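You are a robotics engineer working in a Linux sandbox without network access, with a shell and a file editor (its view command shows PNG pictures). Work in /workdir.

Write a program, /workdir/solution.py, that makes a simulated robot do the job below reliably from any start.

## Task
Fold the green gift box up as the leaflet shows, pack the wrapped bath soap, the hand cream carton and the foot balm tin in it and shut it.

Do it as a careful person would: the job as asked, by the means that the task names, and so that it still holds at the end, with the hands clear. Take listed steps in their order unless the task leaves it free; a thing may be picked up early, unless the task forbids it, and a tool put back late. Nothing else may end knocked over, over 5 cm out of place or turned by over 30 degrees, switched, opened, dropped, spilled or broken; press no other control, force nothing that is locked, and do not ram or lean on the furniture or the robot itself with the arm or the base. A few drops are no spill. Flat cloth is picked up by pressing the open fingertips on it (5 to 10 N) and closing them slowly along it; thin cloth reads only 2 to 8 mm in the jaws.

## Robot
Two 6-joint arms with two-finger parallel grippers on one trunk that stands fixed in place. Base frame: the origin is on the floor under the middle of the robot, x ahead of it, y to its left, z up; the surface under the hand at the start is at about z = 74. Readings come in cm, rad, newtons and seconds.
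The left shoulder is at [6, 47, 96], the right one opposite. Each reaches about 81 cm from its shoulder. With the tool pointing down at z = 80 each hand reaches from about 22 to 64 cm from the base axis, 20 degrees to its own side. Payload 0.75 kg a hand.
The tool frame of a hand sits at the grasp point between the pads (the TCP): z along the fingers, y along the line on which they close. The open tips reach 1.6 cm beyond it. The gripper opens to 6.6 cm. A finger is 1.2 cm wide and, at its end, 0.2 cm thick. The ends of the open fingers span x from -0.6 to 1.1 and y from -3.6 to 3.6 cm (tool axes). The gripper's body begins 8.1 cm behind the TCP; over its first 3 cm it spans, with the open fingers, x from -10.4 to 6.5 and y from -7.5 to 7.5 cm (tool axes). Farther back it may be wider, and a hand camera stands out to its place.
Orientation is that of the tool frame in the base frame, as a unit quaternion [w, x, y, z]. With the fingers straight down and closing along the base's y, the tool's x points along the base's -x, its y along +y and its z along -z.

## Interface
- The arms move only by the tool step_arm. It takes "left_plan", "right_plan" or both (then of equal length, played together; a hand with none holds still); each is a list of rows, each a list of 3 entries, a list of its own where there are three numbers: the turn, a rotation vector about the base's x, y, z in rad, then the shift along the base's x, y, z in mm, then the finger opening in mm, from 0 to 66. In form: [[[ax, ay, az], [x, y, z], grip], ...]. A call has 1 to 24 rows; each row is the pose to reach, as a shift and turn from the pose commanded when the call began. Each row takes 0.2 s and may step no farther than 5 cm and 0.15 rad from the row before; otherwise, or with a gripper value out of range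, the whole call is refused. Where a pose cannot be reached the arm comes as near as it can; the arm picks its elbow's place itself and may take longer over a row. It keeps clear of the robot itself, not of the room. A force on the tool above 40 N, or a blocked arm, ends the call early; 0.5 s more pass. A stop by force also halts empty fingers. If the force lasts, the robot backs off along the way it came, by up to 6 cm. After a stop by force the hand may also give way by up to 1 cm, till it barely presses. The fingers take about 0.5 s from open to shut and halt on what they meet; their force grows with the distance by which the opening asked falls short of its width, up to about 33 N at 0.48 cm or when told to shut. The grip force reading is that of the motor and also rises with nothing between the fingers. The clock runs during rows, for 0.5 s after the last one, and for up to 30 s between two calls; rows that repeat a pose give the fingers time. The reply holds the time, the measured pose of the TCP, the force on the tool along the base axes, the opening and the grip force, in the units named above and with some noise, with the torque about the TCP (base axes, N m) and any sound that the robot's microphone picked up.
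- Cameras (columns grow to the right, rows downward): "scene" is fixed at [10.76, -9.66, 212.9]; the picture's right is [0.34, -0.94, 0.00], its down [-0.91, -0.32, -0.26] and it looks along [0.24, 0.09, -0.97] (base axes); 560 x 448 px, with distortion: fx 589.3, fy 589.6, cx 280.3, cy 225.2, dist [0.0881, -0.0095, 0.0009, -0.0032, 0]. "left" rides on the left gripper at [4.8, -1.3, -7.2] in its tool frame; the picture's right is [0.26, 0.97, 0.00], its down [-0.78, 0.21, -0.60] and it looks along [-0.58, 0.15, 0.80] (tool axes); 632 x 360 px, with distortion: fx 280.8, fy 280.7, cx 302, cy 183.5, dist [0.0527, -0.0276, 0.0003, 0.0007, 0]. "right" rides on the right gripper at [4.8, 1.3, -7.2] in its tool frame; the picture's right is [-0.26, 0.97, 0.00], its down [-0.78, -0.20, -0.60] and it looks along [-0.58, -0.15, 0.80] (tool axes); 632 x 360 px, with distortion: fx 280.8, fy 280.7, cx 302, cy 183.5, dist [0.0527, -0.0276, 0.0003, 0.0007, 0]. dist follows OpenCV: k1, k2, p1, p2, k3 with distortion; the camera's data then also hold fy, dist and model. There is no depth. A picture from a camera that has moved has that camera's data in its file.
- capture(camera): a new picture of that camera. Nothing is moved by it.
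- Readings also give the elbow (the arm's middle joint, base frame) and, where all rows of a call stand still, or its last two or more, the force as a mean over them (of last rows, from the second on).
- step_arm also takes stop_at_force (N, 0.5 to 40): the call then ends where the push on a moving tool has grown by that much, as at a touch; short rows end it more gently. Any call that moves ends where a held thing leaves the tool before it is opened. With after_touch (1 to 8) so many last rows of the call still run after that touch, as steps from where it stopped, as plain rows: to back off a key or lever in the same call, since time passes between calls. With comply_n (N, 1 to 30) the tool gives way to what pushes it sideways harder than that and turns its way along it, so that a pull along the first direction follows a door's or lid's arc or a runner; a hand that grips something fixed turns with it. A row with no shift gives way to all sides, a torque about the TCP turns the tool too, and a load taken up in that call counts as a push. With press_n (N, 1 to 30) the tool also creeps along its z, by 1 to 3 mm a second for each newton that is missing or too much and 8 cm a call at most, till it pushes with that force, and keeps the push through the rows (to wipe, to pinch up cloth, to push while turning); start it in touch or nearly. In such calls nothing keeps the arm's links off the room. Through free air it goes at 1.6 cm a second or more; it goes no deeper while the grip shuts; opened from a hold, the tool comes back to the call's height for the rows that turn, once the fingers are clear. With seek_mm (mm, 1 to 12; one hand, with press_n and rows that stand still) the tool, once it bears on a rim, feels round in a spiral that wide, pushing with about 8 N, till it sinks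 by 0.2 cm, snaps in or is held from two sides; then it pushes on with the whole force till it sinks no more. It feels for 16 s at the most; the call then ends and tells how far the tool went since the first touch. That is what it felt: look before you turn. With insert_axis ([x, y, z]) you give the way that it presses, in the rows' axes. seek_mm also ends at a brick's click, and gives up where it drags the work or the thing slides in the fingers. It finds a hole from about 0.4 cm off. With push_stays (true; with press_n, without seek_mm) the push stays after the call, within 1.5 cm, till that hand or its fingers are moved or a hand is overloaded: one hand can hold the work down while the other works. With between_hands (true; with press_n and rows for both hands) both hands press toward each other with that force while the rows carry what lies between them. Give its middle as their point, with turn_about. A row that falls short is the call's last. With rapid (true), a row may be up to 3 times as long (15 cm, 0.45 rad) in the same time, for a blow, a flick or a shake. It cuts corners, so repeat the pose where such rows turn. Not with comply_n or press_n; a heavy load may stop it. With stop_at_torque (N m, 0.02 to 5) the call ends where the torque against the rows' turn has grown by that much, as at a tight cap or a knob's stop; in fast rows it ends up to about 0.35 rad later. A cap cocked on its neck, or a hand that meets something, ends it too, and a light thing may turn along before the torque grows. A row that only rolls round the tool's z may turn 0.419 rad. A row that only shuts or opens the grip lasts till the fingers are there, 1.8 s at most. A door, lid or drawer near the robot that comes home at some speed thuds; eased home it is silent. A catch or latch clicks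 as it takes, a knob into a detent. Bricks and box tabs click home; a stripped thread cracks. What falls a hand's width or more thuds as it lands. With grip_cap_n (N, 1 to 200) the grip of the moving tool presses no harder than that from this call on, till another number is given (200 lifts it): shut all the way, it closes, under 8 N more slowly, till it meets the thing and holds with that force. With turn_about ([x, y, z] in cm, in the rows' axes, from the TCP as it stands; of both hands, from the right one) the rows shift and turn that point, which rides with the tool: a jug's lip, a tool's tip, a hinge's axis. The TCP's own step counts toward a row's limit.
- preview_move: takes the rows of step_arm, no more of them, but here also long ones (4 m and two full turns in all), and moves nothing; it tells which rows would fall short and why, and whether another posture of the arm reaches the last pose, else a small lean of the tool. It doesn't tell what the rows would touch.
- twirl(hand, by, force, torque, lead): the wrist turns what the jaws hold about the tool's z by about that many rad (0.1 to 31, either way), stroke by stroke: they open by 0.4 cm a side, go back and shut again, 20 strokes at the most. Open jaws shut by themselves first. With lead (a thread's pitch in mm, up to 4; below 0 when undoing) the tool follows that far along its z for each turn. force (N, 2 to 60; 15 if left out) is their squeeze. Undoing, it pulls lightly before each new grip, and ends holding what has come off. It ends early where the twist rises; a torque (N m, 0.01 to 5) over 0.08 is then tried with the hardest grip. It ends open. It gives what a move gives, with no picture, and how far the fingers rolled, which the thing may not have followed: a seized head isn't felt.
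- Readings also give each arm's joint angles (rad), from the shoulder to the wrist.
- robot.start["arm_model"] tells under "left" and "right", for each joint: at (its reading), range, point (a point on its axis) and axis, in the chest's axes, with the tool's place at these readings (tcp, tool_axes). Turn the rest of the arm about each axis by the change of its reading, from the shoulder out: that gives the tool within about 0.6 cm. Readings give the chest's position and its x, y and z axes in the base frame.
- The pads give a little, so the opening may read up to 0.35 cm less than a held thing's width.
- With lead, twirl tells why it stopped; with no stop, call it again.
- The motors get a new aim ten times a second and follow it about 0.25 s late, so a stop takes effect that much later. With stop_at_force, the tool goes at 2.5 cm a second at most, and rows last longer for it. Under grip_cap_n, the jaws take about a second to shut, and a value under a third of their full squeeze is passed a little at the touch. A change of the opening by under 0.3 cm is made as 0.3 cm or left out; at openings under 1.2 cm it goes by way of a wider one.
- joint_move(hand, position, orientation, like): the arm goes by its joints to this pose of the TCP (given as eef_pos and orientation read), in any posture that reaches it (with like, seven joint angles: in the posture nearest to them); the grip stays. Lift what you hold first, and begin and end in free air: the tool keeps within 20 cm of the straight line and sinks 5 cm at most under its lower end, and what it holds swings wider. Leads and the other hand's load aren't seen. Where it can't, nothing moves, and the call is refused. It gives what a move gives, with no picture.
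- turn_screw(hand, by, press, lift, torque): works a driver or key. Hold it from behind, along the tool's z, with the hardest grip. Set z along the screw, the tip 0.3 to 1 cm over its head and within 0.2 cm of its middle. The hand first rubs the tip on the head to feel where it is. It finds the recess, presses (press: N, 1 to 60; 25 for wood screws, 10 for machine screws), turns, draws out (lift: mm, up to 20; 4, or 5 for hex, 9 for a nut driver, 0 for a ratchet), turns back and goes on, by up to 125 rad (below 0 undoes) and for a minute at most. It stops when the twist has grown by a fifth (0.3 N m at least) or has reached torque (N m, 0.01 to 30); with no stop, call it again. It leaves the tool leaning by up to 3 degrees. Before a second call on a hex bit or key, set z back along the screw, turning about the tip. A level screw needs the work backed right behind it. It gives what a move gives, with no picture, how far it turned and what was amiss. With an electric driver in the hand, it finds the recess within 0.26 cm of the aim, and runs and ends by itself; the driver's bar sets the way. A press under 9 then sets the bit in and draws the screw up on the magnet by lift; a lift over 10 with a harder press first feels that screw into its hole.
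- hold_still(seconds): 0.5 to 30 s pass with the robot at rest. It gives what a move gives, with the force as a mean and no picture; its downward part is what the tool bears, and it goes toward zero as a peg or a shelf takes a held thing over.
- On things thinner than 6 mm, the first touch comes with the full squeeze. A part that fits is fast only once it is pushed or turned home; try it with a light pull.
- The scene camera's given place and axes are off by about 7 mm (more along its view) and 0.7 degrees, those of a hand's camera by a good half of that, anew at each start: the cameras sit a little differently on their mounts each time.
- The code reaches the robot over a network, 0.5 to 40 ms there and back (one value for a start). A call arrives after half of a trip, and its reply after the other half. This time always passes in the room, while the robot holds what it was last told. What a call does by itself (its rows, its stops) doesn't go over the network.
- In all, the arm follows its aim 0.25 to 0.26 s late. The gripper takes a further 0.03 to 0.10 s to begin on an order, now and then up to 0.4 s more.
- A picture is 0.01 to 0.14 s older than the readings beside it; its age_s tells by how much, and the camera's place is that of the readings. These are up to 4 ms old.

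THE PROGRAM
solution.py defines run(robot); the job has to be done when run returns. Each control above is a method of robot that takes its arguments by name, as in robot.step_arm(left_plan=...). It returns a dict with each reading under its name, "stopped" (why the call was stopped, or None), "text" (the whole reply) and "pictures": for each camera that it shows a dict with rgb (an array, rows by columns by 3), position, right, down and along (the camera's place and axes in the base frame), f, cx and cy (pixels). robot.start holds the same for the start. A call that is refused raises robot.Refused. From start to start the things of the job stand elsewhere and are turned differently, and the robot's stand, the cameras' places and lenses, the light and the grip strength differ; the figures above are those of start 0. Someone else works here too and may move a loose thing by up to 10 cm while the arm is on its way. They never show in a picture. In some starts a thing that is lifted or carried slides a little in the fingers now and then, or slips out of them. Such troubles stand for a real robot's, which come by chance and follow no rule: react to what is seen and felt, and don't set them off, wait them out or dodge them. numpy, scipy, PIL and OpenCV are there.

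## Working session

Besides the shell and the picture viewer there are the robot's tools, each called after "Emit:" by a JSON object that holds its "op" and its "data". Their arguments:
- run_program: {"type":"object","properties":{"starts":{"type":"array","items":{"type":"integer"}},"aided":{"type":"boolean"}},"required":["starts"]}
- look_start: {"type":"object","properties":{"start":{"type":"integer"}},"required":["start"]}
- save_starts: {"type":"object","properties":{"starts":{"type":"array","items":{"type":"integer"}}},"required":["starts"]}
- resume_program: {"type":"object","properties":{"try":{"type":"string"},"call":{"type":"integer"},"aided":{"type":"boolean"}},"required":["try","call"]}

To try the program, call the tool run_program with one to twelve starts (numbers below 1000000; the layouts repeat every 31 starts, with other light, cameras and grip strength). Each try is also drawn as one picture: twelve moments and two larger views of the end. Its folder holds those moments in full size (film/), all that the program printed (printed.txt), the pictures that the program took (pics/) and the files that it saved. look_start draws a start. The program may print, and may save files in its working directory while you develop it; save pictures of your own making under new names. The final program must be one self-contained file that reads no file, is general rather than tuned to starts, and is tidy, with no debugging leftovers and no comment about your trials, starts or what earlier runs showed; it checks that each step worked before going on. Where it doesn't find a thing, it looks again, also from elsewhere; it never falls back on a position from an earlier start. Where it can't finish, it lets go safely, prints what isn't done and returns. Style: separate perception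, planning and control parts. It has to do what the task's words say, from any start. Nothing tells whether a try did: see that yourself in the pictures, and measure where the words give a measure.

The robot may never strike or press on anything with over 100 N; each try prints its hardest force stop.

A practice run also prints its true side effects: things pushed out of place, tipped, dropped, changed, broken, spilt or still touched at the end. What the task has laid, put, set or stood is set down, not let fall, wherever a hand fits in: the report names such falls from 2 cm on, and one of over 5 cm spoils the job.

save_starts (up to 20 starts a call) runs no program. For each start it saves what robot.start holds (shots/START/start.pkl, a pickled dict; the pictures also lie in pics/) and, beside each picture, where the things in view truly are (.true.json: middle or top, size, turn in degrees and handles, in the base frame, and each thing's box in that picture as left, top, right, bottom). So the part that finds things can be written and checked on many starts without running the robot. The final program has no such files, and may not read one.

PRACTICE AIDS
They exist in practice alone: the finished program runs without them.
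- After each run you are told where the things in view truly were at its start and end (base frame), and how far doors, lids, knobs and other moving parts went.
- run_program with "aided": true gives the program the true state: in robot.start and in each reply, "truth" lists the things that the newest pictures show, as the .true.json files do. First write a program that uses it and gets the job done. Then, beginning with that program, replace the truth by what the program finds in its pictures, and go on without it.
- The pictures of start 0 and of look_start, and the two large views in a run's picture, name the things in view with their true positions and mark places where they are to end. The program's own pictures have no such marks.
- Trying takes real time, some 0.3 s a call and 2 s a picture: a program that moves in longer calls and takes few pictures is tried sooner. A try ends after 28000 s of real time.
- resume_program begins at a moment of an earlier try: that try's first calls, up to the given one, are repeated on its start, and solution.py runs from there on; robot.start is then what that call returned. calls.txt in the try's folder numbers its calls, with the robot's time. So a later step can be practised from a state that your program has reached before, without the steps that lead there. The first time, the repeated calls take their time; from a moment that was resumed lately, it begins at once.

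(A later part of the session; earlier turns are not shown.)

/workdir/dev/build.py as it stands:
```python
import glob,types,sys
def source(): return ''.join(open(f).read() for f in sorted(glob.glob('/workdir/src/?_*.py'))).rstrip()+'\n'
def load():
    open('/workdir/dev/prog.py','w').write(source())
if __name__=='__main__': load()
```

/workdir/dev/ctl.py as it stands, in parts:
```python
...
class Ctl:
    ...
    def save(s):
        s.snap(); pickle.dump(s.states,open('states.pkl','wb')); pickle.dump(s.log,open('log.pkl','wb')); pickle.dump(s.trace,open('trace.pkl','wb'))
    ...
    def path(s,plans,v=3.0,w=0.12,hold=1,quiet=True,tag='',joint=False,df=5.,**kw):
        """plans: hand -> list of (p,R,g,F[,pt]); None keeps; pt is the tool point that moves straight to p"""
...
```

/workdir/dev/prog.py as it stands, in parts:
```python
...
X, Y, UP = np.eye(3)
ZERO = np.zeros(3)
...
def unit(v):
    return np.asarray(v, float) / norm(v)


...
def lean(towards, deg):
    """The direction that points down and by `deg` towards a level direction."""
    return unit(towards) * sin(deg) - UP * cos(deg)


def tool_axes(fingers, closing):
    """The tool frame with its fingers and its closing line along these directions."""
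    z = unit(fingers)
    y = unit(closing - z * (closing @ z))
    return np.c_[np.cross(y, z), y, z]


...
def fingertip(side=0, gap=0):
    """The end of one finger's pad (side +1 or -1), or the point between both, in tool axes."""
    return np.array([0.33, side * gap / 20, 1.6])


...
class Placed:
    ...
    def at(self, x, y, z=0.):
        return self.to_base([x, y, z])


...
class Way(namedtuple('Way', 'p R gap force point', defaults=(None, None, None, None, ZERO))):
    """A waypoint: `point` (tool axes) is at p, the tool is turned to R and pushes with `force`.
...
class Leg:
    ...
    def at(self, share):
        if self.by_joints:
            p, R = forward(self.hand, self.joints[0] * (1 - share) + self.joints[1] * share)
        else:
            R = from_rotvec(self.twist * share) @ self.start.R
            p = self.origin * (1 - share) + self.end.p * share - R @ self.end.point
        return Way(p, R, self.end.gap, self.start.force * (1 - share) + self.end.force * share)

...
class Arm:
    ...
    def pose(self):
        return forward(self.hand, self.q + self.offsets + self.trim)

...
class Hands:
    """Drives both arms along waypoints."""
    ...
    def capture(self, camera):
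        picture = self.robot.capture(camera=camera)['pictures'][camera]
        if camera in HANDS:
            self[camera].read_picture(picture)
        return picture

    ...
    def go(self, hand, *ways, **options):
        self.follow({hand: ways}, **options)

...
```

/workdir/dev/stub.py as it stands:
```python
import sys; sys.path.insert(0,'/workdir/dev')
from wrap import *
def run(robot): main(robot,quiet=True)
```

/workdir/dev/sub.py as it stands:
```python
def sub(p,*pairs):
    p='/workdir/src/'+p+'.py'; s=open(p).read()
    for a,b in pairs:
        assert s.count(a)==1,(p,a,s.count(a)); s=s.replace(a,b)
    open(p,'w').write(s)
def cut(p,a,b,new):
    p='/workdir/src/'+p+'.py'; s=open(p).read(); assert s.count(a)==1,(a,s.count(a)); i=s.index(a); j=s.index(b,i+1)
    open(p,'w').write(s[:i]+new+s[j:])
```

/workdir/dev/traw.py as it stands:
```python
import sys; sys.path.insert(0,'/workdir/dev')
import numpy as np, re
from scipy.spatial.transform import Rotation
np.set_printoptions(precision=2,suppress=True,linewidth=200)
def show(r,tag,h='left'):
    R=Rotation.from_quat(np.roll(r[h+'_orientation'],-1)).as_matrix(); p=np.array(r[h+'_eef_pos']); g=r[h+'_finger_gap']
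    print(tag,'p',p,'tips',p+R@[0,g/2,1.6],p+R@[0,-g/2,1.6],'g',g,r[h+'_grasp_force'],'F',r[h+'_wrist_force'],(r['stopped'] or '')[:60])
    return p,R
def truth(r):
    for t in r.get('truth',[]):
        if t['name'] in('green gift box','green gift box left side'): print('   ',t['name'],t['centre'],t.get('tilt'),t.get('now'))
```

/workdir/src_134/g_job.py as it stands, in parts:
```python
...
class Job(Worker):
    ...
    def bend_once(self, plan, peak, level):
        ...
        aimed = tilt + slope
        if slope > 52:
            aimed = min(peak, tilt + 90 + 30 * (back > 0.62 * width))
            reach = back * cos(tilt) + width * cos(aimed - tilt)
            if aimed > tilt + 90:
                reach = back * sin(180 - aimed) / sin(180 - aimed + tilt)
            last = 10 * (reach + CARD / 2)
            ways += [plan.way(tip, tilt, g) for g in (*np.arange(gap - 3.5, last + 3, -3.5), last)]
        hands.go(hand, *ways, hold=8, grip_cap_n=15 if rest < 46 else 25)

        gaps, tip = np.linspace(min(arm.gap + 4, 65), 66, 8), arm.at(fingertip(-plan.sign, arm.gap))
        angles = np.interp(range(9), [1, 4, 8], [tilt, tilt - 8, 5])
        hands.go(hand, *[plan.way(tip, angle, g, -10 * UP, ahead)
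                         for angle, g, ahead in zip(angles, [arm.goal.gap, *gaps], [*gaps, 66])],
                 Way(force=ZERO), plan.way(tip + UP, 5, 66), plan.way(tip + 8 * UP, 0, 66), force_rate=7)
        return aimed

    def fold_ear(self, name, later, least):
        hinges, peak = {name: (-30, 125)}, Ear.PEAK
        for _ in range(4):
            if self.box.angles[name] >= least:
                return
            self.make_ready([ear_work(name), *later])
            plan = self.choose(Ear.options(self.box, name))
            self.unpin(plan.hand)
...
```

```bash
cd /workdir && cat >> dev/traw.py <<'EOF'
import prog
from prog import *
class Shim:
    def __init__(s,robot):
        s.r=robot; s.Refused=robot.Refused; st=dict(robot.hold_still(seconds=0.5)); st['pictures']={h:robot.capture(camera=h)['pictures'][h] for h in ('left','right','scene')}; s.start=st; s.last=st
    def __getattr__(s,t):
        def f(**k):
            r=getattr(s.r,t)(**k)
            if t!='capture': s.last=r; show(r,'  '+t[:4])
            return r
        return f
EOF
cat > solution.py <<'EOF'
import sys; sys.path.insert(0,'/workdir/dev')
from traw import *
def run(robot):
    S=Shim(robot); H=Hands(S); arm=H['left']; p,R=arm.pose(); arm.goal=arm.goal._replace(gap=arm.gap)
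    out=unit(R[:,2]*[1,1,0]); sign=1 if R[:,1]@out>0 else -1
    def way(tip,tilt,gap,force=None,opening=None): return Way(tip, tool_axes(lean(out, tilt), sign*out), gap, force, fingertip(-sign, gap if opening is None else opening))
    tilt=48
    gaps, tip = np.linspace(min(arm.gap + 4, 65), 66, 8), arm.at(fingertip(-sign, arm.gap))
    angles = np.interp(range(9), [1, 4, 8], [tilt, tilt - 8, 5])
    H.go('left', *[way(tip, angle, g, -10 * UP, ahead) for angle, g, ahead in zip(angles, [arm.goal.gap, *gaps], [*gaps, 66])],
                 Way(force=ZERO), way(tip + UP, 5, 66), way(tip + 4 * UP, 0, 66), force_rate=7)
    truth(robot.capture(camera='scene')); robot.capture(camera='left')
EOF
```

```text
(no output)
```

Emit:
{"op": "resume_program", "data": {"try": "134_start381", "call": 94, "aided": true}}

```text
start 381: the program ran to its end; ended at 187 s after 7 calls; force stops 0; side effects: none; picture: runs/138_start381/film.png
truly, at the start (base frame, cm): green gift box middle [42.3, 9.1, 74.1], turned -9.0 degrees; wrapped bath soap middle [57.9, -26.6, 75.1], turned -97.0 degrees; green gift box inside top [42.3, 9.2, 74.3], turned -9.0 degrees; hand cream carton middle [44.4, -17.0, 75.1], turned 7.0 degrees; foot balm tin middle [37.0, -38.7, 75.1], turned -144.0 degrees; green gift box left front ear middle [28.4, -0.1, 74.1], turned to -0.0 degrees (shut 90.0, open 0.0); green gift box front wall middle [40.5, -2.1, 74.1], turned to -0.0 degrees (shut 90.0, open 0.0); green gift box left side middle [30.1, 11.0, 74.1], turned to 0.0 degrees (shut 90.0, open 0.0); green gift box wall top middle [40.0, -5.1, 74.1], turned to -0.0 degrees (shut 90.0, open 0.0); green gift box inner wall middle [39.6, -8.0, 74.1], turned to -0.0 degrees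 (shut 90.0, open 0.0); green gift box left back ear middle [31.9, 22.1, 74.1], turned to 0.0 degrees (shut 90.0, open 0.0); green gift box back wall middle [44.0, 20.3, 74.1], turned to -0.0 degrees (shut 90.0, open 0.0); green gift box right front ear middle [52.7, -4.0, 74.1], turned to -0.0 degrees (shut 90.0, open 0.0); green gift box right side middle [54.4, 7.2, 74.1], turned to 0.0 degrees (shut 90.0, open 0.0); green gift box right back ear middle [56.2, 18.3, 74.1], turned to 0.0 degrees (shut 90.0, open 0.0); green gift box left lid wing middle [34.6, 33.0, 74.1], turned to 0.0 degrees (shut 90.0, open 0.0)
truly, at the end (base frame, cm): green gift box middle [39.1, 14.2, 74.2], turned -12.0 degrees; wrapped bath soap middle [57.9, -26.6, 75.1], turned -97.0 degrees; green gift box inside top [39.1, 14.3, 74.3], turned -12.0 degrees; hand cream carton middle [44.4, -17.0, 75.1], turned 7.0 degrees; foot balm tin middle [37.0, -38.7, 75.1], turned -144.0 degrees; green gift box left side middle [29.3, 16.2, 76.8], turned to 83.0 degrees (shut 90.0, open 0.0); green gift box left back ear middle [30.9, 27.3, 76.7], turned to -13.9 degrees (shut 90.0, open 0.0); green gift box back wall middle [41.4, 25.2, 74.2], turned to -0.0 degrees (shut 90.0, open 0.0); green gift box left front ear middle [26.3, 5.4, 76.7], turned to -13.9 degrees (shut 90.0, open 0.0); green gift box front wall middle [36.8, 3.1, 74.2], turned to 0.4 degrees (shut 90.0, open 0.0); green gift box left lid wing middle [32.6, 38.4, 74.2], turned to 0.1 degrees (shut 90.0, open 0.0); green gift box wall top middle [36.1, 0.1, 74.2], turned to -0.1 degrees (shut 90.0, open 0.0); green gift box lid middle [43.6, 35.8, 74.1], turned to 0.0 degrees (shut 90.0, open 0.0); green gift box right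 side middle [51.1, 11.6, 74.2], turned to 0.4 degrees (shut 90.0, open 0.0); green gift box right back ear middle [53.4, 22.7, 74.2], turned to 0.2 degrees (shut 90.0, open 0.0); green gift box inner wall middle [35.5, -2.7, 74.2], turned to -0.0 degrees (shut 90.0, open 0.0)
truly, parts that move: green gift box left front ear turns from 90 (shut) to 0 (open) degrees: -0 at the start, -19.8 to -0 on the way, -13.9 at the end; green gift box front wall turns from 90 (shut) to 0 (open) degrees: -0 at the start, -0 to 0.5 on the way, 0.4 at the end; green gift box left side turns from 90 (shut) to 0 (open) degrees: 0 at the start, 0 to 142.5 on the way, 83 at the end; green gift box wall top turns from 90 (shut) to 0 (open) degrees: -0 at the start, -0.1 to -0 on the way, -0.1 at the end; green gift box inner wall turns from 90 (shut) to 0 (open) degrees: -0 at the start, -0 to -0 on the way, -0 at the end; green gift box left back ear turns from 90 (shut) to 0 (open) degrees: 0 at the start, -19.8 to 0 on the way, -13.9 at the end; green gift box back wall turns from 90 (shut) to 0 (open) degrees: -0 at the start, -0.2 to -0 on the way, -0 at the end; green gift box right front ear turns from 90 (shut) to 0 (open) degrees: -0 at the start, -0 to -0 on the way, -0 at the end
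  step p [31.27 19.68 80.09] tips [28.05 20.41 78.48] [34.49 18.94 78.5 ] g 6.61 0.1 F [2.9, -3.0, -2.2] 
    green gift box [39.1, 14.2, 74.2] 0 None
    green gift box left side [29.3, 16.2, 76.8] None 83.0
```

```bash
cd /workdir && cat > tmp/e.py <<'EOF'
import sys; sys.path.insert(0,'dev')
from sub import *
sub('g_job',
("""        hands.go(hand, *ways, hold=8, grip_cap_n=15 if rest < 46 else 25)

        gaps, tip = np.linspace(min(arm.gap + 4, 65), 66, 8), arm.at(fingertip(-plan.sign, arm.gap))
        angles = np.interp(range(9), [1, 4, 8], [tilt, tilt - 8, 5])
        hands.go(hand, *[plan.way(tip, angle, g, -10 * UP, ahead)
                         for angle, g, ahead in zip(angles, [arm.goal.gap, *gaps], [*gaps, 66])],
                 Way(force=ZERO), plan.way(tip + UP, 5, 66), plan.way(tip + 8 * UP, 0, 66), force_rate=7)
        return aimed
""",
"""        try:
            hands.go(hand, *ways, hold=8, grip_cap_n=15 if rest < 46 else 25)
        finally:
            self.release_panel(plan)
        return aimed

    def release_panel(self, plan):
        \"\"\"Open and right the hand on its inner fingertip before lifting it: a slanting tip may catch in the card.\"\"\"
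        arm = self.hands[plan.hand]
        gaps, tip = np.linspace(min(arm.gap + 4, 65), 66, 8), arm.at(fingertip(-plan.sign, arm.gap))
        angles = np.degrees(np.arcsin(arm.goal.R[:, 2] @ plan.out)) * np.interp(range(9), [1, 4, 8], [1, 0.83, 0.1])
        ways = [plan.way(tip, angle, gap, -10 * UP, ahead)
                for angle, gap, ahead in zip(angles, [arm.goal.gap, *gaps], [*gaps, 66])]
        self.hands.go(plan.hand, *ways, Way(force=ZERO), plan.way(tip + UP, angles[-1], 66),
                      plan.way(tip + 8 * UP, 0, 66), force_rate=7)
"""))
EOF
python3 tmp/e.py && python3 dev/build.py && cp dev/stub.py solution.py && grep -n "def lean" -A4 src/*.py
```

```text
src/a_head.py:83:def lean(towards, deg):
src/a_head.py-84-    """The direction that points down and by `deg` towards a level direction."""
src/a_head.py-85-    return unit(towards) * sin(deg) - UP * cos(deg)
src/a_head.py-86-
src/a_head.py-87-
```

```bash
cd /workdir && python3 - <<'EOF'
from PIL import Image
import glob
ims=[]
for s in (379,380,382,383,384,385,386):
    im=Image.open(f'runs/134_start{s}/film.png'); ims.append(im.crop((70,600,570,1000)).resize((400,320)))
W=Image.new('RGB',(1600,640))
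for i,im in enumerate(ims): W.paste(im,(400*(i%4),320*(i//4)))
W.save('tmp/v.png')
EOF
ls runs/134_start380/film | head -20; ls runs/134_start380/pics | tail -6
```

```text
00_0s.png
01_329s.png
02_671s.png
03_926s.png
04_1018s.png
05_1163s.png
06_1262s.png
07_1356s.png
08_1387s.png
09_1422s.png
10_1457s.png
11_1506s.png
830_right.json
830_right.png
835_scene.json
835_scene.png
836_right.json
836_right.png
```

View /workdir/tmp/v.png

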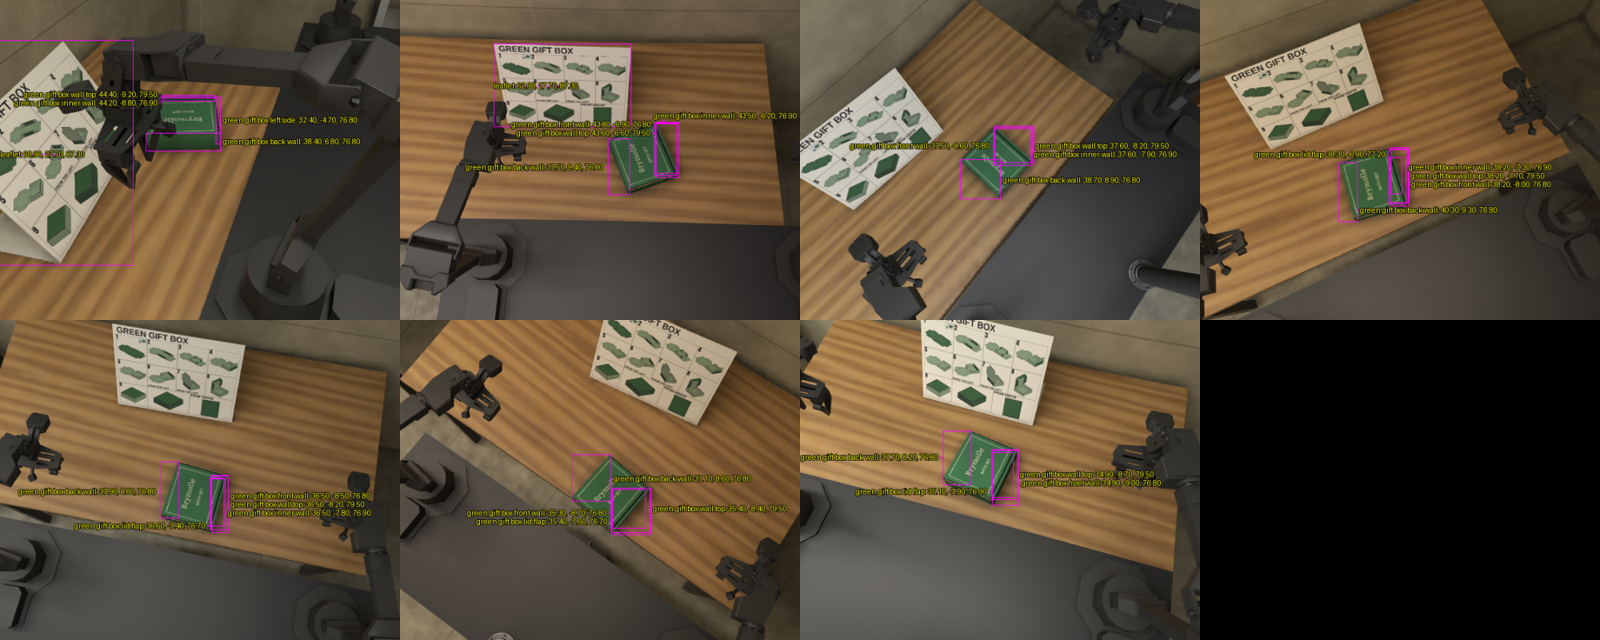

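Emit:
{"op": "run_program", "data": {"starts": [387,388,389,390,391,392,393,394,395,396,397,398], "aided": true}}

```text
start 387: the program ran to its end; ended at 1414 s after 750 calls; force stops 1, the hardest at 40 N; side effects: none; picture: runs/139_start387/film.png
truly, at the start (base frame, cm): green gift box middle [28.3, 12.0, 74.1], turned 22.0 degrees; wrapped bath soap middle [25.7, -20.5, 75.1], turned 105.0 degrees; green gift box inside top [28.2, 12.2, 74.3], turned 22.0 degrees; hand cream carton middle [33.7, -14.7, 75.1], turned 97.0 degrees; foot balm tin middle [29.5, -33.4, 75.1], turned -138.0 degrees; green gift box front wall middle [32.5, 1.5, 74.1], turned to -0.0 degrees (shut 90.0, open 0.0); green gift box wall top middle [33.6, -1.3, 74.1], turned to -0.0 degrees (shut 90.0, open 0.0); green gift box right front ear middle [43.9, 6.1, 74.1], turned to -0.0 degrees (shut 90.0, open 0.0); green gift box right side middle [39.7, 16.6, 74.1], turned to 0.0 degrees (shut 90.0, open 0.0); green gift box inner wall middle [34.7, -4.0, 74.1], turned to -0.0 degrees (shut 90.0, open 0.0); green gift box left front ear middle [21.0, -3.0, 74.1], turned to -0.0 degrees (shut 90.0, open 0.0); green gift box left side middle [16.8, 7.5, 74.1], turned to 0.0 degrees (shut 90.0, open 0.0); green gift box back wall middle [24.1, 22.6, 74.1], turned to -0.0 degrees (shut 90.0, open 0.0); green gift box right back ear middle [35.5, 27.1, 74.1], turned to 0.0 degrees (shut 90.0, open 0.0); green gift box lid middle [20.1, 32.6, 74.1], turned to -0.0 degrees (shut 90.0, open 0.0); green gift box right lid wing middle [30.4, 37.1, 74.1], turned to 0.0 degrees (shut 90.0, open 0.0)
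truly, at the end (base frame, cm): green gift box middle [36.0, 2.1, 74.1], turned -6.0 degrees; wrapped bath soap middle [38.1, -1.1, 75.4], turned -96.0 degrees; green gift box back wall middle [36.9, 10.8, 76.8], turned to 87.6 degrees (shut 90.0, open 0.0); green gift box wall top middle [35.1, -6.2, 79.5], turned to 84.6 degrees (shut 90.0, open 0.0); green gift box front wall middle [35.1, -6.5, 76.8], turned to 89.5 degrees (shut 90.0, open 0.0); green gift box right front ear middle [41.9, -6.9, 76.8], turned to 89.6 degrees (shut 90.0, open 0.0); green gift box inner wall middle [35.2, -5.8, 76.9], turned to 94.6 degrees (shut 90.0, open 0.0); green gift box lid flap middle [35.2, -5.4, 77.1], turned to 87.0 degrees (shut 90.0, open 0.0)
truly, parts that move: green gift box front wall turns from 90 (shut) to 0 (open) degrees: -0 at the start, -0.1 to 90.5 on the way, 89.5 at the end; green gift box wall top turns from 90 (shut) to 0 (open) degrees: -0 at the start, -0.1 to 85.7 on the way, 84.6 at the end; green gift box right front ear turns from 90 (shut) to 0 (open) degrees: -0 at the start, -22.1 to 158.4 on the way, 89.6 at the end; green gift box right side turns from 90 (shut) to 0 (open) degrees: 0 at the start, 0 to 144.3 on the way, 89.6 at the end; green gift box inner wall turns from 90 (shut) to 0 (open) degrees: -0 at the start, -0.1 to 119.2 on the way, 94.6 at the end; green gift box left front ear turns from 90 (shut) to 0 (open) degrees: -0 at the start, -13 to 159.5 on the way, 89.6 at the end; green gift box left side turns from 90 (shut) to 0 (open) degrees: 0 at the start, 0 to 141 on the way, 89.6 at the end; green gift box back wall turns from 90 (shut) to 0 (open) degrees: -0 at the start, -1.6 to 90.5 on the way, 87.6 at the end
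3 Trying again: a move was stopped: stopped in row 8 (left hand): the force on the tool passed its limit at 40 N
#750 [1358s] bw=88 fw=90 iw=95 lbe=90 lfe=90 llw=88 ls=90 l=93 lf=87 rbe=90 rfe=90 rlw=92 rs=90 wt=85

start 388: the program ran to its end; ended at 1502 s after 815 calls; force stops 1, the hardest at 40 N; side effects: none; picture: runs/139_start388/film.png
truly, at the start (base frame, cm): green gift box middle [32.5, 18.7, 74.1], turned -18.0 degrees; wrapped bath soap middle [37.0, -9.0, 75.1], turned 169.0 degrees; green gift box inside top [32.6, 18.9, 74.3], turned -18.0 degrees; hand cream carton middle [24.8, -13.8, 75.1], turned 60.0 degrees; foot balm tin middle [38.5, -23.0, 75.1], turned -1.0 degrees; green gift box right side middle [44.2, 14.9, 74.1], turned to 0.0 degrees (shut 90.0, open 0.0); green gift box back wall middle [36.1, 29.5, 74.1], turned to -0.0 degrees (shut 90.0, open 0.0); green gift box right back ear middle [47.8, 25.6, 74.1], turned to 0.0 degrees (shut 90.0, open 0.0); green gift box front wall middle [29.0, 8.0, 74.1], turned to -0.0 degrees (shut 90.0, open 0.0); green gift box right front ear middle [40.7, 4.2, 74.1], turned to -0.0 degrees (shut 90.0, open 0.0); green gift box wall top middle [28.0, 5.2, 74.1], turned to -0.0 degrees (shut 90.0, open 0.0); green gift box left side middle [20.9, 22.6, 74.1], turned to 0.0 degrees (shut 90.0, open 0.0); green gift box inner wall middle [27.1, 2.4, 74.1], turned to -0.0 degrees (shut 90.0, open 0.0); green gift box left back ear middle [24.4, 33.3, 74.1], turned to 0.0 degrees (shut 90.0, open 0.0); green gift box lid middle [39.5, 39.7, 74.1], turned to 0.0 degrees (shut 90.0, open 0.0); green gift box left front ear middle [17.3, 11.9, 74.1], turned to -0.0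 degrees (shut 90.0, open 0.0)
truly, at the end (base frame, cm): green gift box middle [37.0, 0.4, 74.1], turned -6.0 degrees; wrapped bath soap middle [39.6, -2.9, 75.4], turned 83.0 degrees; foot balm tin middle [39.8, 5.4, 75.4], turned 66.0 degrees; green gift box wall top middle [36.1, -7.9, 79.5], turned to 82.2 degrees (shut 90.0, open 0.0); green gift box back wall middle [38.0, 9.2, 76.8], turned to 87.6 degrees (shut 90.0, open 0.0); green gift box front wall middle [36.1, -8.2, 76.8], turned to 89.5 degrees (shut 90.0, open 0.0); green gift box inner wall middle [36.1, -7.5, 76.9], turned to 97.0 degrees (shut 90.0, open 0.0); green gift box right front ear middle [42.8, -8.6, 76.8], turned to 89.6 degrees (shut 90.0, open 0.0); green gift box lid flap middle [36.2, -7.0, 77.0], turned to 86.7 degrees (shut 90.0, open 0.0); green gift box right back ear middle [44.6, 8.0, 76.8], turned to 89.5 degrees (shut 90.0, open 0.0)
truly, parts that move: green gift box right side turns from 90 (shut) to 0 (open) degrees: 0 at the start, 0 to 144.6 on the way, 89.6 at the end; green gift box back wall turns from 90 (shut) to 0 (open) degrees: -0 at the start, -0.8 to 90.5 on the way, 87.6 at the end; green gift box right back ear turns from 90 (shut) to 0 (open) degrees: 0 at the start, -9.8 to 160.2 on the way, 89.5 at the end; green gift box front wall turns from 90 (shut) to 0 (open) degrees: -0 at the start, -0.1 to 91.4 on the way, 89.5 at the end; green gift box right front ear turns from 90 (shut) to 0 (open) degrees: -0 at the start, -23.5 to 159.5 on the way, 89.6 at the end; green gift box wall top turns from 90 (shut) to 0 (open) degrees: -0 at the start, -0.1 to 83.2 on the way, 82.2 at the end; green gift box left side turns from 90 (shut) to 0 (open) degrees: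 0 at the start, 0 to 140.4 on the way, 89.6 at the end; green gift box inner wall turns from 90 (shut) to 0 (open) degrees: -0 at the start, -0.1 to 119.2 on the way, 97 at the end
3 Trying again: a move was stopped: stopped in row 6 (left hand): the force on the tool passed its limit at 40 N
#815 [1354s] bw=88 fw=90 iw=97 lbe=90 lfe=90 llw=90 ls=90 l=93 lf=87 rbe=90 rfe=90 rlw=89 rs=90 wt=82

start 389: the program ran to its end; ended at 1737 s after 992 calls; force stops 2, the hardest at 40 N; side effects: none; picture: runs/139_start389/film.png
truly, at the start (base frame, cm): green gift box middle [48.1, 4.8, 74.1], turned -13.0 degrees; wrapped bath soap middle [51.7, -24.2, 75.1], turned 167.0 degrees; green gift box inside top [48.2, 5.0, 74.3], turned -13.0 degrees; hand cream carton middle [39.3, -24.6, 75.1], turned 16.0 degrees; foot balm tin middle [56.0, -36.5, 75.1], turned 115.0 degrees; green gift box left front ear middle [33.6, -3.3, 74.1], turned to -0.0 degrees (shut 90.0, open 0.0); green gift box inner wall middle [44.2, -12.0, 74.1], turned to -0.0 degrees (shut 90.0, open 0.0); green gift box left side middle [36.2, 7.6, 74.1], turned to 0.0 degrees (shut 90.0, open 0.0); green gift box wall top middle [44.9, -9.1, 74.1], turned to -0.0 degrees (shut 90.0, open 0.0); green gift box front wall middle [45.6, -6.2, 74.1], turned to -0.0 degrees (shut 90.0, open 0.0); green gift box left back ear middle [38.8, 18.6, 74.1], turned to 0.0 degrees (shut 90.0, open 0.0); green gift box right front ear middle [57.5, -8.9, 74.1], turned to -0.0 degrees (shut 90.0, open 0.0); green gift box back wall middle [50.7, 15.8, 74.1], turned to -0.0 degrees (shut 90.0, open 0.0); green gift box left lid wing middle [42.3, 29.3, 74.1], turned to 0.0 degrees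 (shut 90.0, open 0.0); green gift box right side middle [60.1, 2.0, 74.1], turned to 0.0 degrees (shut 90.0, open 0.0)
truly, at the end (base frame, cm): green gift box middle [35.4, 1.9, 74.1], turned -14.0 degrees; green gift box back wall middle [37.5, 10.4, 76.8], turned to 87.2 degrees (shut 90.0, open 0.0); green gift box wall top middle [33.4, -6.2, 79.5], turned to 86.7 degrees (shut 90.0, open 0.0); green gift box lid flap middle [33.6, -5.3, 78.8], turned to 90.9 degrees (shut 90.0, open 0.0); green gift box front wall middle [33.3, -6.5, 76.8], turned to 89.5 degrees (shut 90.0, open 0.0); green gift box inner wall middle [33.5, -5.8, 76.9], turned to 92.5 degrees (shut 90.0, open 0.0); green gift box left lid wing middle [26.5, 4.4, 78.2], turned to 88.7 degrees (shut 90.0, open 0.0)
truly, parts that move: green gift box left front ear turns from 90 (shut) to 0 (open) degrees: -0 at the start, -27 to 162 on the way, 89.6 at the end; green gift box inner wall turns from 90 (shut) to 0 (open) degrees: -0 at the start, -0.1 to 112 on the way, 92.5 at the end; green gift box left side turns from 90 (shut) to 0 (open) degrees: 0 at the start, 0 to 146.1 on the way, 89 at the end; green gift box wall top turns from 90 (shut) to 0 (open) degrees: -0 at the start, -0.1 to 97.8 on the way, 86.7 at the end; green gift box front wall turns from 90 (shut) to 0 (open) degrees: -0 at the start, -0.1 to 90.5 on the way, 89.5 at the end; green gift box left back ear turns from 90 (shut) to 0 (open) degrees: 0 at the start, -26.9 to 160.3 on the way, 89.3 at the end; green gift box right front ear turns from 90 (shut) to 0 (open) degrees: -0 at the start, -18.8 to 157.6 on the way, 89.6 at the end; green gift box back wall turns from 90 (shut) to 0 (open) degrees: -0 at the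 start, -1.2 to 90.5 on the way, 87.2 at the end
3 Trying again: a move was stopped: stopped in row 8 (left hand): the force on the tool passed its limit at 40 N
3 Trying again: a move was stopped: stopped in row 6 (left hand): the force on the tool passed its limit at 40 N
17 Trying again: the lid has sprung open.
17 Trying again: the lid has sprung open.
17 Trying again: the lid has sprung open.
17 Trying again: the lid has sprung open.
#992 [1597s] bw=87 fw=90 iw=92 lbe=89 lfe=90 llw=89 ls=89 l=87 lf=91 rbe=89 rfe=90 rlw=89 rs=89 wt=87

start 390: the program ran to its end; ended at 1449 s after 805 calls; force stops 1, the hardest at 40 N; side effects: none; picture: runs/139_start390/film.png
truly, at the start (base frame, cm): green gift box middle [45.6, 15.0, 74.1], turned 7.0 degrees; wrapped bath soap middle [45.8, -11.0, 75.1], turned -78.0 degrees; green gift box inside top [45.6, 15.2, 74.3], turned 7.0 degrees; hand cream carton middle [46.5, -26.1, 75.1], turned 90.0 degrees; foot balm tin middle [39.5, -23.8, 75.1], turned 104.0 degrees; green gift box left side middle [33.3, 13.6, 74.1], turned to 0.0 degrees (shut 90.0, open 0.0); green gift box left front ear middle [34.7, 2.4, 74.1], turned to -0.0 degrees (shut 90.0, open 0.0); green gift box left back ear middle [32.1, 24.8, 74.1], turned to 0.0 degrees (shut 90.0, open 0.0); green gift box inner wall middle [47.6, -2.1, 74.1], turned to -0.0 degrees (shut 90.0, open 0.0); green gift box wall top middle [47.2, 0.8, 74.1], turned to -0.0 degrees (shut 90.0, open 0.0); green gift box front wall middle [46.9, 3.7, 74.1], turned to -0.0 degrees (shut 90.0, open 0.0); green gift box back wall middle [44.3, 26.2, 74.1], turned to -0.0 degrees (shut 90.0, open 0.0); green gift box left lid wing middle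 [31.8, 36.0, 74.1], turned to 0.0 degrees (shut 90.0, open 0.0); green gift box right side middle [57.8, 16.4, 74.1], turned to 0.0 degrees (shut 90.0, open 0.0); green gift box right front ear middle [59.1, 5.2, 74.1], turned to -0.0 degrees (shut 90.0, open 0.0)
truly, at the end (base frame, cm): green gift box middle [35.1, 1.5, 74.1], turned -3.0 degrees; wrapped bath soap middle [37.7, -1.6, 75.4], turned -93.0 degrees; foot balm tin middle [37.6, 6.9, 75.4], turned 0.0 degrees; green gift box back wall middle [35.6, 10.2, 76.8], turned to 87.6 degrees (shut 90.0, open 0.0); green gift box wall top middle [34.7, -6.9, 79.5], turned to 85.1 degrees (shut 90.0, open 0.0); green gift box front wall middle [34.7, -7.2, 76.8], turned to 89.5 degrees (shut 90.0, open 0.0); green gift box right back ear middle [42.3, 9.4, 76.8], turned to 89.5 degrees (shut 90.0, open 0.0); green gift box inner wall middle [34.7, -6.5, 76.9], turned to 94.1 degrees (shut 90.0, open 0.0); green gift box right front ear middle [41.4, -7.2, 76.8], turned to 89.6 degrees (shut 90.0, open 0.0); green gift box lid flap middle [34.7, -6.0, 77.2], turned to 87.2 degrees (shut 90.0, open 0.0); leaflet middle [71.9, 33.7, 87.3], turned -92.0 degrees
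truly, parts that move: green gift box left side turns from 90 (shut) to 0 (open) degrees: 0 at the start, 0 to 147.5 on the way, 89.7 at the end; green gift box left front ear turns from 90 (shut) to 0 (open) degrees: -0 at the start, -29.5 to 159.2 on the way, 89.6 at the end; green gift box left back ear turns from 90 (shut) to 0 (open) degrees: 0 at the start, -29.4 to 159.2 on the way, 89.5 at the end; green gift box inner wall turns from 90 (shut) to 0 (open) degrees: -0 at the start, -0.1 to 110 on the way, 94.1 at the end; green gift box wall top turns from 90 (shut) to 0 (open) degrees: -0 at the start, -0.1 to 97.9 on the way, 85.1 at the end; green gift box front wall turns from 90 (shut) to 0 (open) degrees: -0 at the start, -0.1 to 91 on the way, 89.5 at the end; green gift box back wall turns from 90 (shut) to 0 (open) degrees: -0 at the start, -1.1 to 90.5 on the way, 87.6 at the end; green gift box left lid wing turns from 90 (shut) to 0 (open) degrees: 0 at the start, -0.3 to 161.3 on the way, 90.9 at the end
8 Trying again: the inner wall did not come down.
10 Trying again: a move was stopped: stopped in row 5 (left hand): the force on the tool passed its limit at 40 N
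#805 [1355s] bw=88 fw=90 iw=94 lbe=90 lfe=90 llw=91 ls=90 l=92 lf=87 rbe=90 rfe=90 rlw=91 rs=90 wt=85

start 391: the program ran to its end; ended at 1298 s after 703 calls; force stops 0; side effects: none; picture: runs/139_start391/film.png
truly, at the start (base frame, cm): green gift box middle [48.1, 10.4, 74.1], turned -2.0 degrees; wrapped bath soap middle [58.4, -23.0, 75.1], turned 72.0 degrees; green gift box inside top [48.1, 10.6, 74.3], turned -2.0 degrees; hand cream carton middle [45.9, -22.4, 75.1], turned 118.0 degrees; foot balm tin middle [69.4, -21.6, 75.1], turned 115.0 degrees; green gift box left side middle [35.8, 10.9, 74.1], turned to 0.0 degrees (shut 90.0, open 0.0); green gift box left front ear middle [35.4, -0.3, 74.1], turned to -0.0 degrees (shut 90.0, open 0.0); green gift box left back ear middle [36.3, 22.2, 74.1], turned to 0.0 degrees (shut 90.0, open 0.0); green gift box front wall middle [47.6, -0.9, 74.1], turned to -0.0 degrees (shut 90.0, open 0.0); green gift box back wall middle [48.6, 21.7, 74.1], turned to -0.0 degrees (shut 90.0, open 0.0); green gift box wall top middle [47.5, -3.9, 74.1], turned to -0.0 degrees (shut 90.0, open 0.0); green gift box inner wall middle [47.4, -6.8, 74.1], turned to -0.0 degrees (shut 90.0, open 0.0); green gift box left lid wing middle [37.8, 33.3, 74.1], turned to 0.0 degrees (shut 90.0, open 0.0); green gift box right side middle [60.4, 9.9, 74.1], turned to 0.0 degrees (shut 90.0, open 0.0); green gift box lid middle [49.0, 32.5, 74.1], turned to 0.0 degrees (shut 90.0, open 0.0); green gift box right front ear middle [59.9, -1.3, 74.1], turned to -0.0 degrees (shut 90.0, open 0.0)
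truly, at the end (base frame, cm): green gift box middle [37.4, 1.6, 74.1], turned -9.0 degrees; wrapped bath soap middle [39.6, -0.7, 75.4], turned -98.0 degrees; foot balm tin middle [39.9, 5.8, 75.4], turned -174.0 degrees; green gift box back wall middle [38.8, 10.3, 76.8], turned to 87.7 degrees (shut 90.0, open 0.0); green gift box wall top middle [36.1, -6.6, 79.5], turned to 86.0 degrees (shut 90.0, open 0.0); green gift box front wall middle [36.0, -7.0, 76.8], turned to 89.5 degrees (shut 90.0, open 0.0); green gift box right back ear middle [45.4, 8.8, 76.8], turned to 89.5 degrees (shut 90.0, open 0.0); green gift box right front ear middle [42.7, -7.7, 76.8], turned to 89.6 degrees (shut 90.0, open 0.0); green gift box inner wall middle [36.1, -6.3, 76.9], turned to 93.2 degrees (shut 90.0, open 0.0); green gift box lid flap middle [36.2, -5.8, 77.0], turned to 86.5 degrees (shut 90.0, open 0.0)
truly, parts that move: green gift box left side turns from 90 (shut) to 0 (open) degrees: 0 at the start, 0 to 146.6 on the way, 89.6 at the end; green gift box left front ear turns from 90 (shut) to 0 (open) degrees: -0 at the start, -25.2 to 161.3 on the way, 89.6 at the end; green gift box left back ear turns from 90 (shut) to 0 (open) degrees: 0 at the start, -25.2 to 160.9 on the way, 89.5 at the end; green gift box front wall turns from 90 (shut) to 0 (open) degrees: -0 at the start, -0.1 to 90.6 on the way, 89.5 at the end; green gift box back wall turns from 90 (shut) to 0 (open) degrees: -0 at the start, -0.9 to 90.5 on the way, 87.7 at the end; green gift box wall top turns from 90 (shut) to 0 (open) degrees: -0 at the start, -0.1 to 97.3 on the way, 86 at the end; green gift box inner wall turns from 90 (shut) to 0 (open) degrees: -0 at the start, -0.1 to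 110.9 on the way, 93.2 at the end; green gift box left lid wing turns from 90 (shut) to 0 (open) degrees: 0 at the start, 0 to 159.3 on the way, 89.9 at the end
#703 [1212s] bw=88 fw=90 iw=93 lbe=90 lfe=90 llw=90 ls=90 l=93 lf=86 rbe=90 rfe=90 rlw=90 rs=90 wt=86

start 392: the program ran to its end; ended at 1346 s after 748 calls; force stops 2, the hardest at 41 N; side effects: none; picture: runs/139_start392/film.png
truly, at the start (base frame, cm): green gift box middle [46.3, 14.1, 74.1], turned -8.0 degrees; wrapped bath soap middle [63.6, -14.8, 75.1], turned -74.0 degrees; green gift box inside top [46.4, 14.2, 74.3], turned -8.0 degrees; hand cream carton middle [49.0, -29.8, 75.1], turned -16.0 degrees; foot balm tin middle [28.9, -11.9, 75.1], turned 117.0 degrees; green gift box left side middle [34.1, 15.8, 74.1], turned to 0.0 degrees (shut 90.0, open 0.0); green gift box left front ear middle [32.6, 4.6, 74.1], turned to -0.0 degrees (shut 90.0, open 0.0); green gift box left back ear middle [35.7, 26.9, 74.1], turned to 0.0 degrees (shut 90.0, open 0.0); green gift box front wall middle [44.8, 2.8, 74.1], turned to -0.0 degrees (shut 90.0, open 0.0); green gift box wall top middle [44.4, -0.1, 74.1], turned to -0.0 degrees (shut 90.0, open 0.0); green gift box inner wall middle [44.0, -3.0, 74.1], turned to -0.0 degrees (shut 90.0, open 0.0); green gift box back wall middle [47.9, 25.3, 74.1], turned to -0.0 degrees (shut 90.0, open 0.0); green gift box right side middle [58.5, 12.4, 74.1], turned to 0.0 degrees (shut 90.0, open 0.0); green gift box left lid wing middle [38.3, 37.9, 74.1], turned to 0.0 degrees (shut 90.0, open 0.0); green gift box right front ear middle [57.0, 1.2, 74.1], turned to -0.0 degrees (shut 90.0, open 0.0); green gift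 box lid middle [49.4, 36.0, 74.1], turned to 0.0 degrees (shut 90.0, open 0.0)
truly, at the end (base frame, cm): green gift box middle [37.6, -1.7, 74.1], turned -8.0 degrees; wrapped bath soap middle [39.6, -4.7, 75.4], turned -98.0 degrees; foot balm tin middle [40.6, 2.8, 75.4], turned -149.0 degrees; green gift box wall top middle [36.5, -10.0, 79.5], turned to 85.8 degrees (shut 90.0, open 0.0); green gift box front wall middle [36.4, -10.3, 76.8], turned to 89.5 degrees (shut 90.0, open 0.0); green gift box inner wall middle [36.5, -9.6, 76.9], turned to 93.4 degrees (shut 90.0, open 0.0); green gift box right front ear middle [43.2, -10.9, 76.8], turned to 89.6 degrees (shut 90.0, open 0.0); green gift box lid flap middle [36.6, -9.2, 77.1], turned to 86.8 degrees (shut 90.0, open 0.0); green gift box back wall middle [38.8, 7.0, 76.8], turned to 87.6 degrees (shut 90.0, open 0.0)
truly, parts that move: green gift box left side turns from 90 (shut) to 0 (open) degrees: 0 at the start, 0 to 146.3 on the way, 89.6 at the end; green gift box left front ear turns from 90 (shut) to 0 (open) degrees: -0 at the start, -30.3 to 160.1 on the way, 89.6 at the end; green gift box left back ear turns from 90 (shut) to 0 (open) degrees: 0 at the start, -30.2 to 159.9 on the way, 89.5 at the end; green gift box front wall turns from 90 (shut) to 0 (open) degrees: -0 at the start, -0.1 to 90.5 on the way, 89.5 at the end; green gift box wall top turns from 90 (shut) to 0 (open) degrees: -0 at the start, -0.1 to 86 on the way, 85.8 at the end; green gift box inner wall turns from 90 (shut) to 0 (open) degrees: -0 at the start, -0.1 to 108 on the way, 93.4 at the end; green gift box back wall turns from 90 (shut) to 0 (open) degrees: -0 at the start, -1 to 90.5 on the way, 87.6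 at the end; green gift box right side turns from 90 (shut) to 0 (open) degrees: 0 at the start, 0 to 144.7 on the way, 89.6 at the end
3 Trying again: a move was stopped: stopped in row 13 (left hand): the force on the tool passed its limit at 41 
8 Trying again: a move was stopped: stopped in row 4 (right hand): the force on the tool passed its limit at 40 
#748 [1298s] bw=88 fw=90 iw=93 lbe=90 lfe=90 llw=90 ls=90 l=93 lf=87 rbe=90 rfe=90 rlw=89 rs=90 wt=86

start 393: the program ran to its end; ended at 1860 s after 1075 calls; force stops 7, the hardest at 51 N; side effects: none; picture: runs/139_start393/film.png
truly, at the start (base frame, cm): green gift box middle [34.2, 19.2, 74.1], turned -37.0 degrees; wrapped bath soap middle [45.6, -12.5, 75.1], turned 84.0 degrees; green gift box inside top [34.3, 19.3, 74.3], turned -37.0 degrees; hand cream carton middle [30.6, -18.2, 75.1], turned -25.0 degrees; foot balm tin middle [22.7, -7.4, 75.1], turned -27.0 degrees; green gift box right front ear middle [37.3, 2.8, 74.1], turned to -0.0 degrees (shut 90.0, open 0.0); green gift box back wall middle [40.9, 28.3, 74.1], turned to -0.0 degrees (shut 90.0, open 0.0); green gift box right side middle [44.1, 11.9, 74.1], turned to 0.0 degrees (shut 90.0, open 0.0); green gift box left side middle [24.3, 26.5, 74.1], turned to 0.0 degrees (shut 90.0, open 0.0); green gift box front wall middle [27.4, 10.1, 74.1], turned to -0.0 degrees (shut 90.0, open 0.0); green gift box inner wall middle [23.9, 5.4, 74.1], turned to -0.0 degrees (shut 90.0, open 0.0); green gift box right back ear middle [50.8, 20.9, 74.1], turned to 0.0 degrees (shut 90.0, open 0.0); green gift box left back ear middle [31.0, 35.6, 74.1], turned to 0.0 degrees (shut 90.0, open 0.0); green gift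 box wall top middle [25.6, 7.7, 74.1], turned to -0.0 degrees (shut 90.0, open 0.0); green gift box left front ear middle [17.6, 17.5, 74.1], turned to -0.0 degrees (shut 90.0, open 0.0); green gift box lid middle [47.4, 37.0, 74.1], turned to 0.0 degrees (shut 90.0, open 0.0)
truly, at the end (base frame, cm): green gift box middle [37.7, -0.2, 74.1], turned -7.0 degrees; wrapped bath soap middle [39.9, -3.2, 75.4], turned 83.0 degrees; foot balm tin middle [40.4, 4.6, 75.4], turned -2.0 degrees; green gift box wall top middle [36.7, -8.5, 79.5], turned to 85.1 degrees (shut 90.0, open 0.0); green gift box front wall middle [36.7, -8.8, 76.8], turned to 89.5 degrees (shut 90.0, open 0.0); green gift box inner wall middle [36.8, -8.1, 76.9], turned to 94.1 degrees (shut 90.0, open 0.0); green gift box right front ear middle [43.4, -9.3, 76.8], turned to 89.6 degrees (shut 90.0, open 0.0); green gift box back wall middle [38.8, 8.5, 76.8], turned to 87.7 degrees (shut 90.0, open 0.0); green gift box lid flap middle [36.8, -7.7, 76.8], turned to 85.9 degrees (shut 90.0, open 0.0); green gift box right back ear middle [45.4, 7.3, 76.8], turned to 89.5 degrees (shut 90.0, open 0.0)
truly, parts that move: green gift box right front ear turns from 90 (shut) to 0 (open) degrees: -0 at the start, -26.3 to 161.2 on the way, 89.6 at the end; green gift box back wall turns from 90 (shut) to 0 (open) degrees: -0 at the start, -0.9 to 90.5 on the way, 87.7 at the end; green gift box right side turns from 90 (shut) to 0 (open) degrees: 0 at the start, 0 to 145.6 on the way, 89.6 at the end; green gift box left side turns from 90 (shut) to 0 (open) degrees: 0 at the start, 0 to 143.9 on the way, 89.6 at the end; green gift box front wall turns from 90 (shut) to 0 (open) degrees: -0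 at the start, -0.1 to 90.5 on the way, 89.5 at the end; green gift box inner wall turns from 90 (shut) to 0 (open) degrees: -0 at the start, -0 to 114.4 on the way, 94.1 at the end; green gift box right back ear turns from 90 (shut) to 0 (open) degrees: 0 at the start, -26.3 to 159.6 on the way, 89.5 at the end; green gift box left back ear turns from 90 (shut) to 0 (open) degrees: 0 at the start, -20.8 to 158.4 on the way, 89.5 at the end
8 Trying again: a move was stopped: stopped in row 4 (right hand): the force on the tool passed its limit at 48 
8 Trying again: a move was stopped: stopped in row 6 (right hand): the force on the tool passed its limit at 40 
8 Trying again: a move was stopped: stopped in row 4 (right hand): the force on the tool passed its limit at 51 
8 Trying again: a move was stopped: stopped in row 5 (right hand): the force on the tool passed its limit at 48 
8 Trying again: a move was stopped: stopped in row 5 (right hand): the force on the tool passed its limit at 40 
8 Trying again: a move was stopped: stopped in row 5 (right hand): the force on the tool passed its limit at 44 
8 Trying again: a move was stopped: stopped in row 3 (right hand): the force on the tool passed its limit at 40 
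#1075 [1707s] bw=88 fw=90 iw=94 lbe=90 lfe=90 llw=90 ls=90 l=94 lf=86 rbe=90 rfe=90 rlw=92 rs=90 wt=85

start 394: the program ran to its end; ended at 1321 s after 736 calls; force stops 0; side effects: none; picture: runs/139_start394/film.png
truly, at the start (base frame, cm): green gift box middle [35.9, 11.6, 74.1], turned -7.0 degrees; wrapped bath soap middle [56.9, -2.6, 75.1], turned 55.0 degrees; green gift box inside top [35.9, 11.8, 74.3], turned -7.0 degrees; hand cream carton middle [31.1, -14.1, 75.1], turned -154.0 degrees; foot balm tin middle [44.8, -19.7, 75.1], turned -39.0 degrees; green gift box inner wall middle [33.9, -5.5, 74.1], turned to -0.0 degrees (shut 90.0, open 0.0); green gift box left side middle [23.7, 13.1, 74.1], turned to 0.0 degrees (shut 90.0, open 0.0); green gift box back wall middle [37.2, 22.9, 74.1], turned to -0.0 degrees (shut 90.0, open 0.0); green gift box wall top middle [34.2, -2.6, 74.1], turned to -0.0 degrees (shut 90.0, open 0.0); green gift box left back ear middle [25.0, 24.2, 74.1], turned to 0.0 degrees (shut 90.0, open 0.0); green gift box right front ear middle [46.8, -1.0, 74.1], turned to -0.0 degrees (shut 90.0, open 0.0); green gift box front wall middle [34.6, 0.4, 74.1], turned to -0.0 degrees (shut 90.0, open 0.0); green gift box left front ear middle [22.4, 1.9, 74.1], turned to -0.0 degrees (shut 90.0, open 0.0); green gift box right side middle [48.1, 10.2, 74.1], turned to 0.0 degrees (shut 90.0, open 0.0); green gift box right back ear middle [49.5, 21.3, 74.1], turned to 0.0 degrees (shut 90.0, open 0.0); green gift box lid middle [38.5, 33.6, 74.1], turned to 0.0 degrees (shut 90.0, open 0.0)
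truly, at the end (base frame, cm): green gift box middle [36.6, 0.2, 74.1], turned -7.0 degrees; wrapped bath soap middle [38.8, -2.6, 75.4], turned 84.0 degrees; foot balm tin middle [39.5, 4.6, 75.4], turned -138.0 degrees; green gift box wall top middle [35.6, -8.0, 79.5], turned to 84.9 degrees (shut 90.0, open 0.0); green gift box front wall middle [35.6, -8.4, 76.8], turned to 89.5 degrees (shut 90.0, open 0.0); green gift box back wall middle [37.7, 9.0, 76.8], turned to 87.6 degrees (shut 90.0, open 0.0); green gift box inner wall middle [35.6, -7.7, 76.9], turned to 94.3 degrees (shut 90.0, open 0.0); green gift box right front ear middle [42.3, -8.9, 76.8], turned to 89.6 degrees (shut 90.0, open 0.0); green gift box lid flap middle [35.7, -7.2, 77.1], turned to 86.8 degrees (shut 90.0, open 0.0); green gift box right back ear middle [44.4, 7.7, 76.8], turned to 89.5 degrees (shut 90.0, open 0.0)
truly, parts that move: green gift box inner wall turns from 90 (shut) to 0 (open) degrees: -0 at the start, -0.1 to 110.9 on the way, 94.3 at the end; green gift box left side turns from 90 (shut) to 0 (open) degrees: 0 at the start, 0 to 150.9 on the way, 89.6 at the end; green gift box back wall turns from 90 (shut) to 0 (open) degrees: -0 at the start, -1.1 to 90.6 on the way, 87.6 at the end; green gift box wall top turns from 90 (shut) to 0 (open) degrees: -0 at the start, -0.1 to 96.8 on the way, 84.9 at the end; green gift box left back ear turns from 90 (shut) to 0 (open) degrees: 0 at the start, -42.4 to 159.9 on the way, 89.5 at the end; green gift box right front ear turns from 90 (shut) to 0 (open) degrees: -0 at the start, -18.2 to 159.6 on the way, 89.6 at the end; green gift box front wall turns from 90 (shut) to 0 (open) degrees: -0 at the start, -0.1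 to 90.9 on the way, 89.5 at the end; green gift box left front ear turns from 90 (shut) to 0 (open) degrees: -0 at the start, -42.4 to 161.1 on the way, 89.6 at the end
#736 [1274s] bw=88 fw=90 iw=94 lbe=90 lfe=90 llw=90 ls=90 l=93 lf=87 rbe=90 rfe=90 rlw=90 rs=90 wt=85

start 395: the program ran to its end; ended at 2002 s after 1046 calls; force stops 1, the hardest at 40 N; side effects: none; picture: runs/139_start395/film.png
truly, at the start (base frame, cm): green gift box middle [43.6, 14.6, 74.1], turned 22.0 degrees; wrapped bath soap middle [51.4, -10.8, 75.1], turned -85.0 degrees; green gift box inside top [43.6, 14.8, 74.3], turned 22.0 degrees; hand cream carton middle [35.1, -20.7, 75.1], turned 45.0 degrees; foot balm tin middle [37.2, -10.4, 75.1], turned -15.0 degrees; green gift box back wall middle [39.4, 25.1, 74.1], turned to -0.0 degrees (shut 90.0, open 0.0); green gift box left back ear middle [28.0, 20.4, 74.1], turned to 0.0 degrees (shut 90.0, open 0.0); green gift box left side middle [32.2, 10.0, 74.1], turned to 0.0 degrees (shut 90.0, open 0.0); green gift box left front ear middle [36.5, -0.5, 74.1], turned to -0.0 degrees (shut 90.0, open 0.0); green gift box lid middle [35.3, 35.1, 74.1], turned to 0.0 degrees (shut 90.0, open 0.0); green gift box right back ear middle [50.8, 29.6, 74.1], turned to 0.0 degrees (shut 90.0, open 0.0); green gift box left lid wing middle [24.8, 31.2, 74.1], turned to 0.0 degrees (shut 90.0, open 0.0); green gift box right side middle [55.1, 19.2, 74.1], turned to 0.0 degrees (shut 90.0, open 0.0); green gift box front wall middle [47.9, 4.1, 74.1], turned to -0.0 degrees (shut 90.0, open 0.0); green gift box inner wall middle [50.1, -1.4, 74.1], turned to -0.0 degrees (shut 90.0, open 0.0); green gift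 box wall top middle [49.0, 1.3, 74.1], turned to -0.0 degrees (shut 90.0, open 0.0)
truly, at the end (base frame, cm): green gift box middle [42.8, 6.3, 74.1], turned -2.0 degrees; wrapped bath soap middle [45.3, 3.4, 75.4], turned 87.0 degrees; green gift box inside top [42.8, 6.5, 74.3], turned -2.0 degrees; hand cream carton middle [39.1, 6.0, 75.4], turned -92.0 degrees; foot balm tin middle [41.9, -39.4, 75.1], turned 3.0 degrees; green gift box lid flap middle [43.9, 35.1, 83.8], turned to 74.8 degrees (shut 90.0, open 0.0); green gift box left lid wing middle [34.4, 27.6, 80.9], turned to 89.6 degrees (shut 90.0, open 0.0); green gift box lid middle [43.6, 27.6, 78.8], turned to -1.1 degrees (shut 90.0, open 0.0); green gift box right lid wing middle [52.8, 26.9, 80.9], turned to 91.1 degrees (shut 90.0, open 0.0); green gift box left back ear middle [36.4, 15.0, 76.8], turned to 87.5 degrees (shut 90.0, open 0.0); green gift box wall top middle [42.5, -2.0, 79.5], turned to 90.4 degrees (shut 90.0, open 0.0); green gift box front wall middle [42.5, -2.3, 76.8], turned to 89.5 degrees (shut 90.0, open 0.0); green gift box back wall middle [43.3, 17.5, 75.1], turned to 20.9 degrees (shut 90.0, open 0.0); green gift box inner wall middle [42.5, -1.6, 76.8], turned to 88.8 degrees (shut 90.0, open 0.0); green gift box right front ear middle [49.3, -2.2, 76.8], turned to 89.6 degrees (shut 90.0, open 0.0); green gift box right back ear middle [49.9, 14.5, 76.8], turned to 87.6 degrees (shut 90.0, open 0.0)
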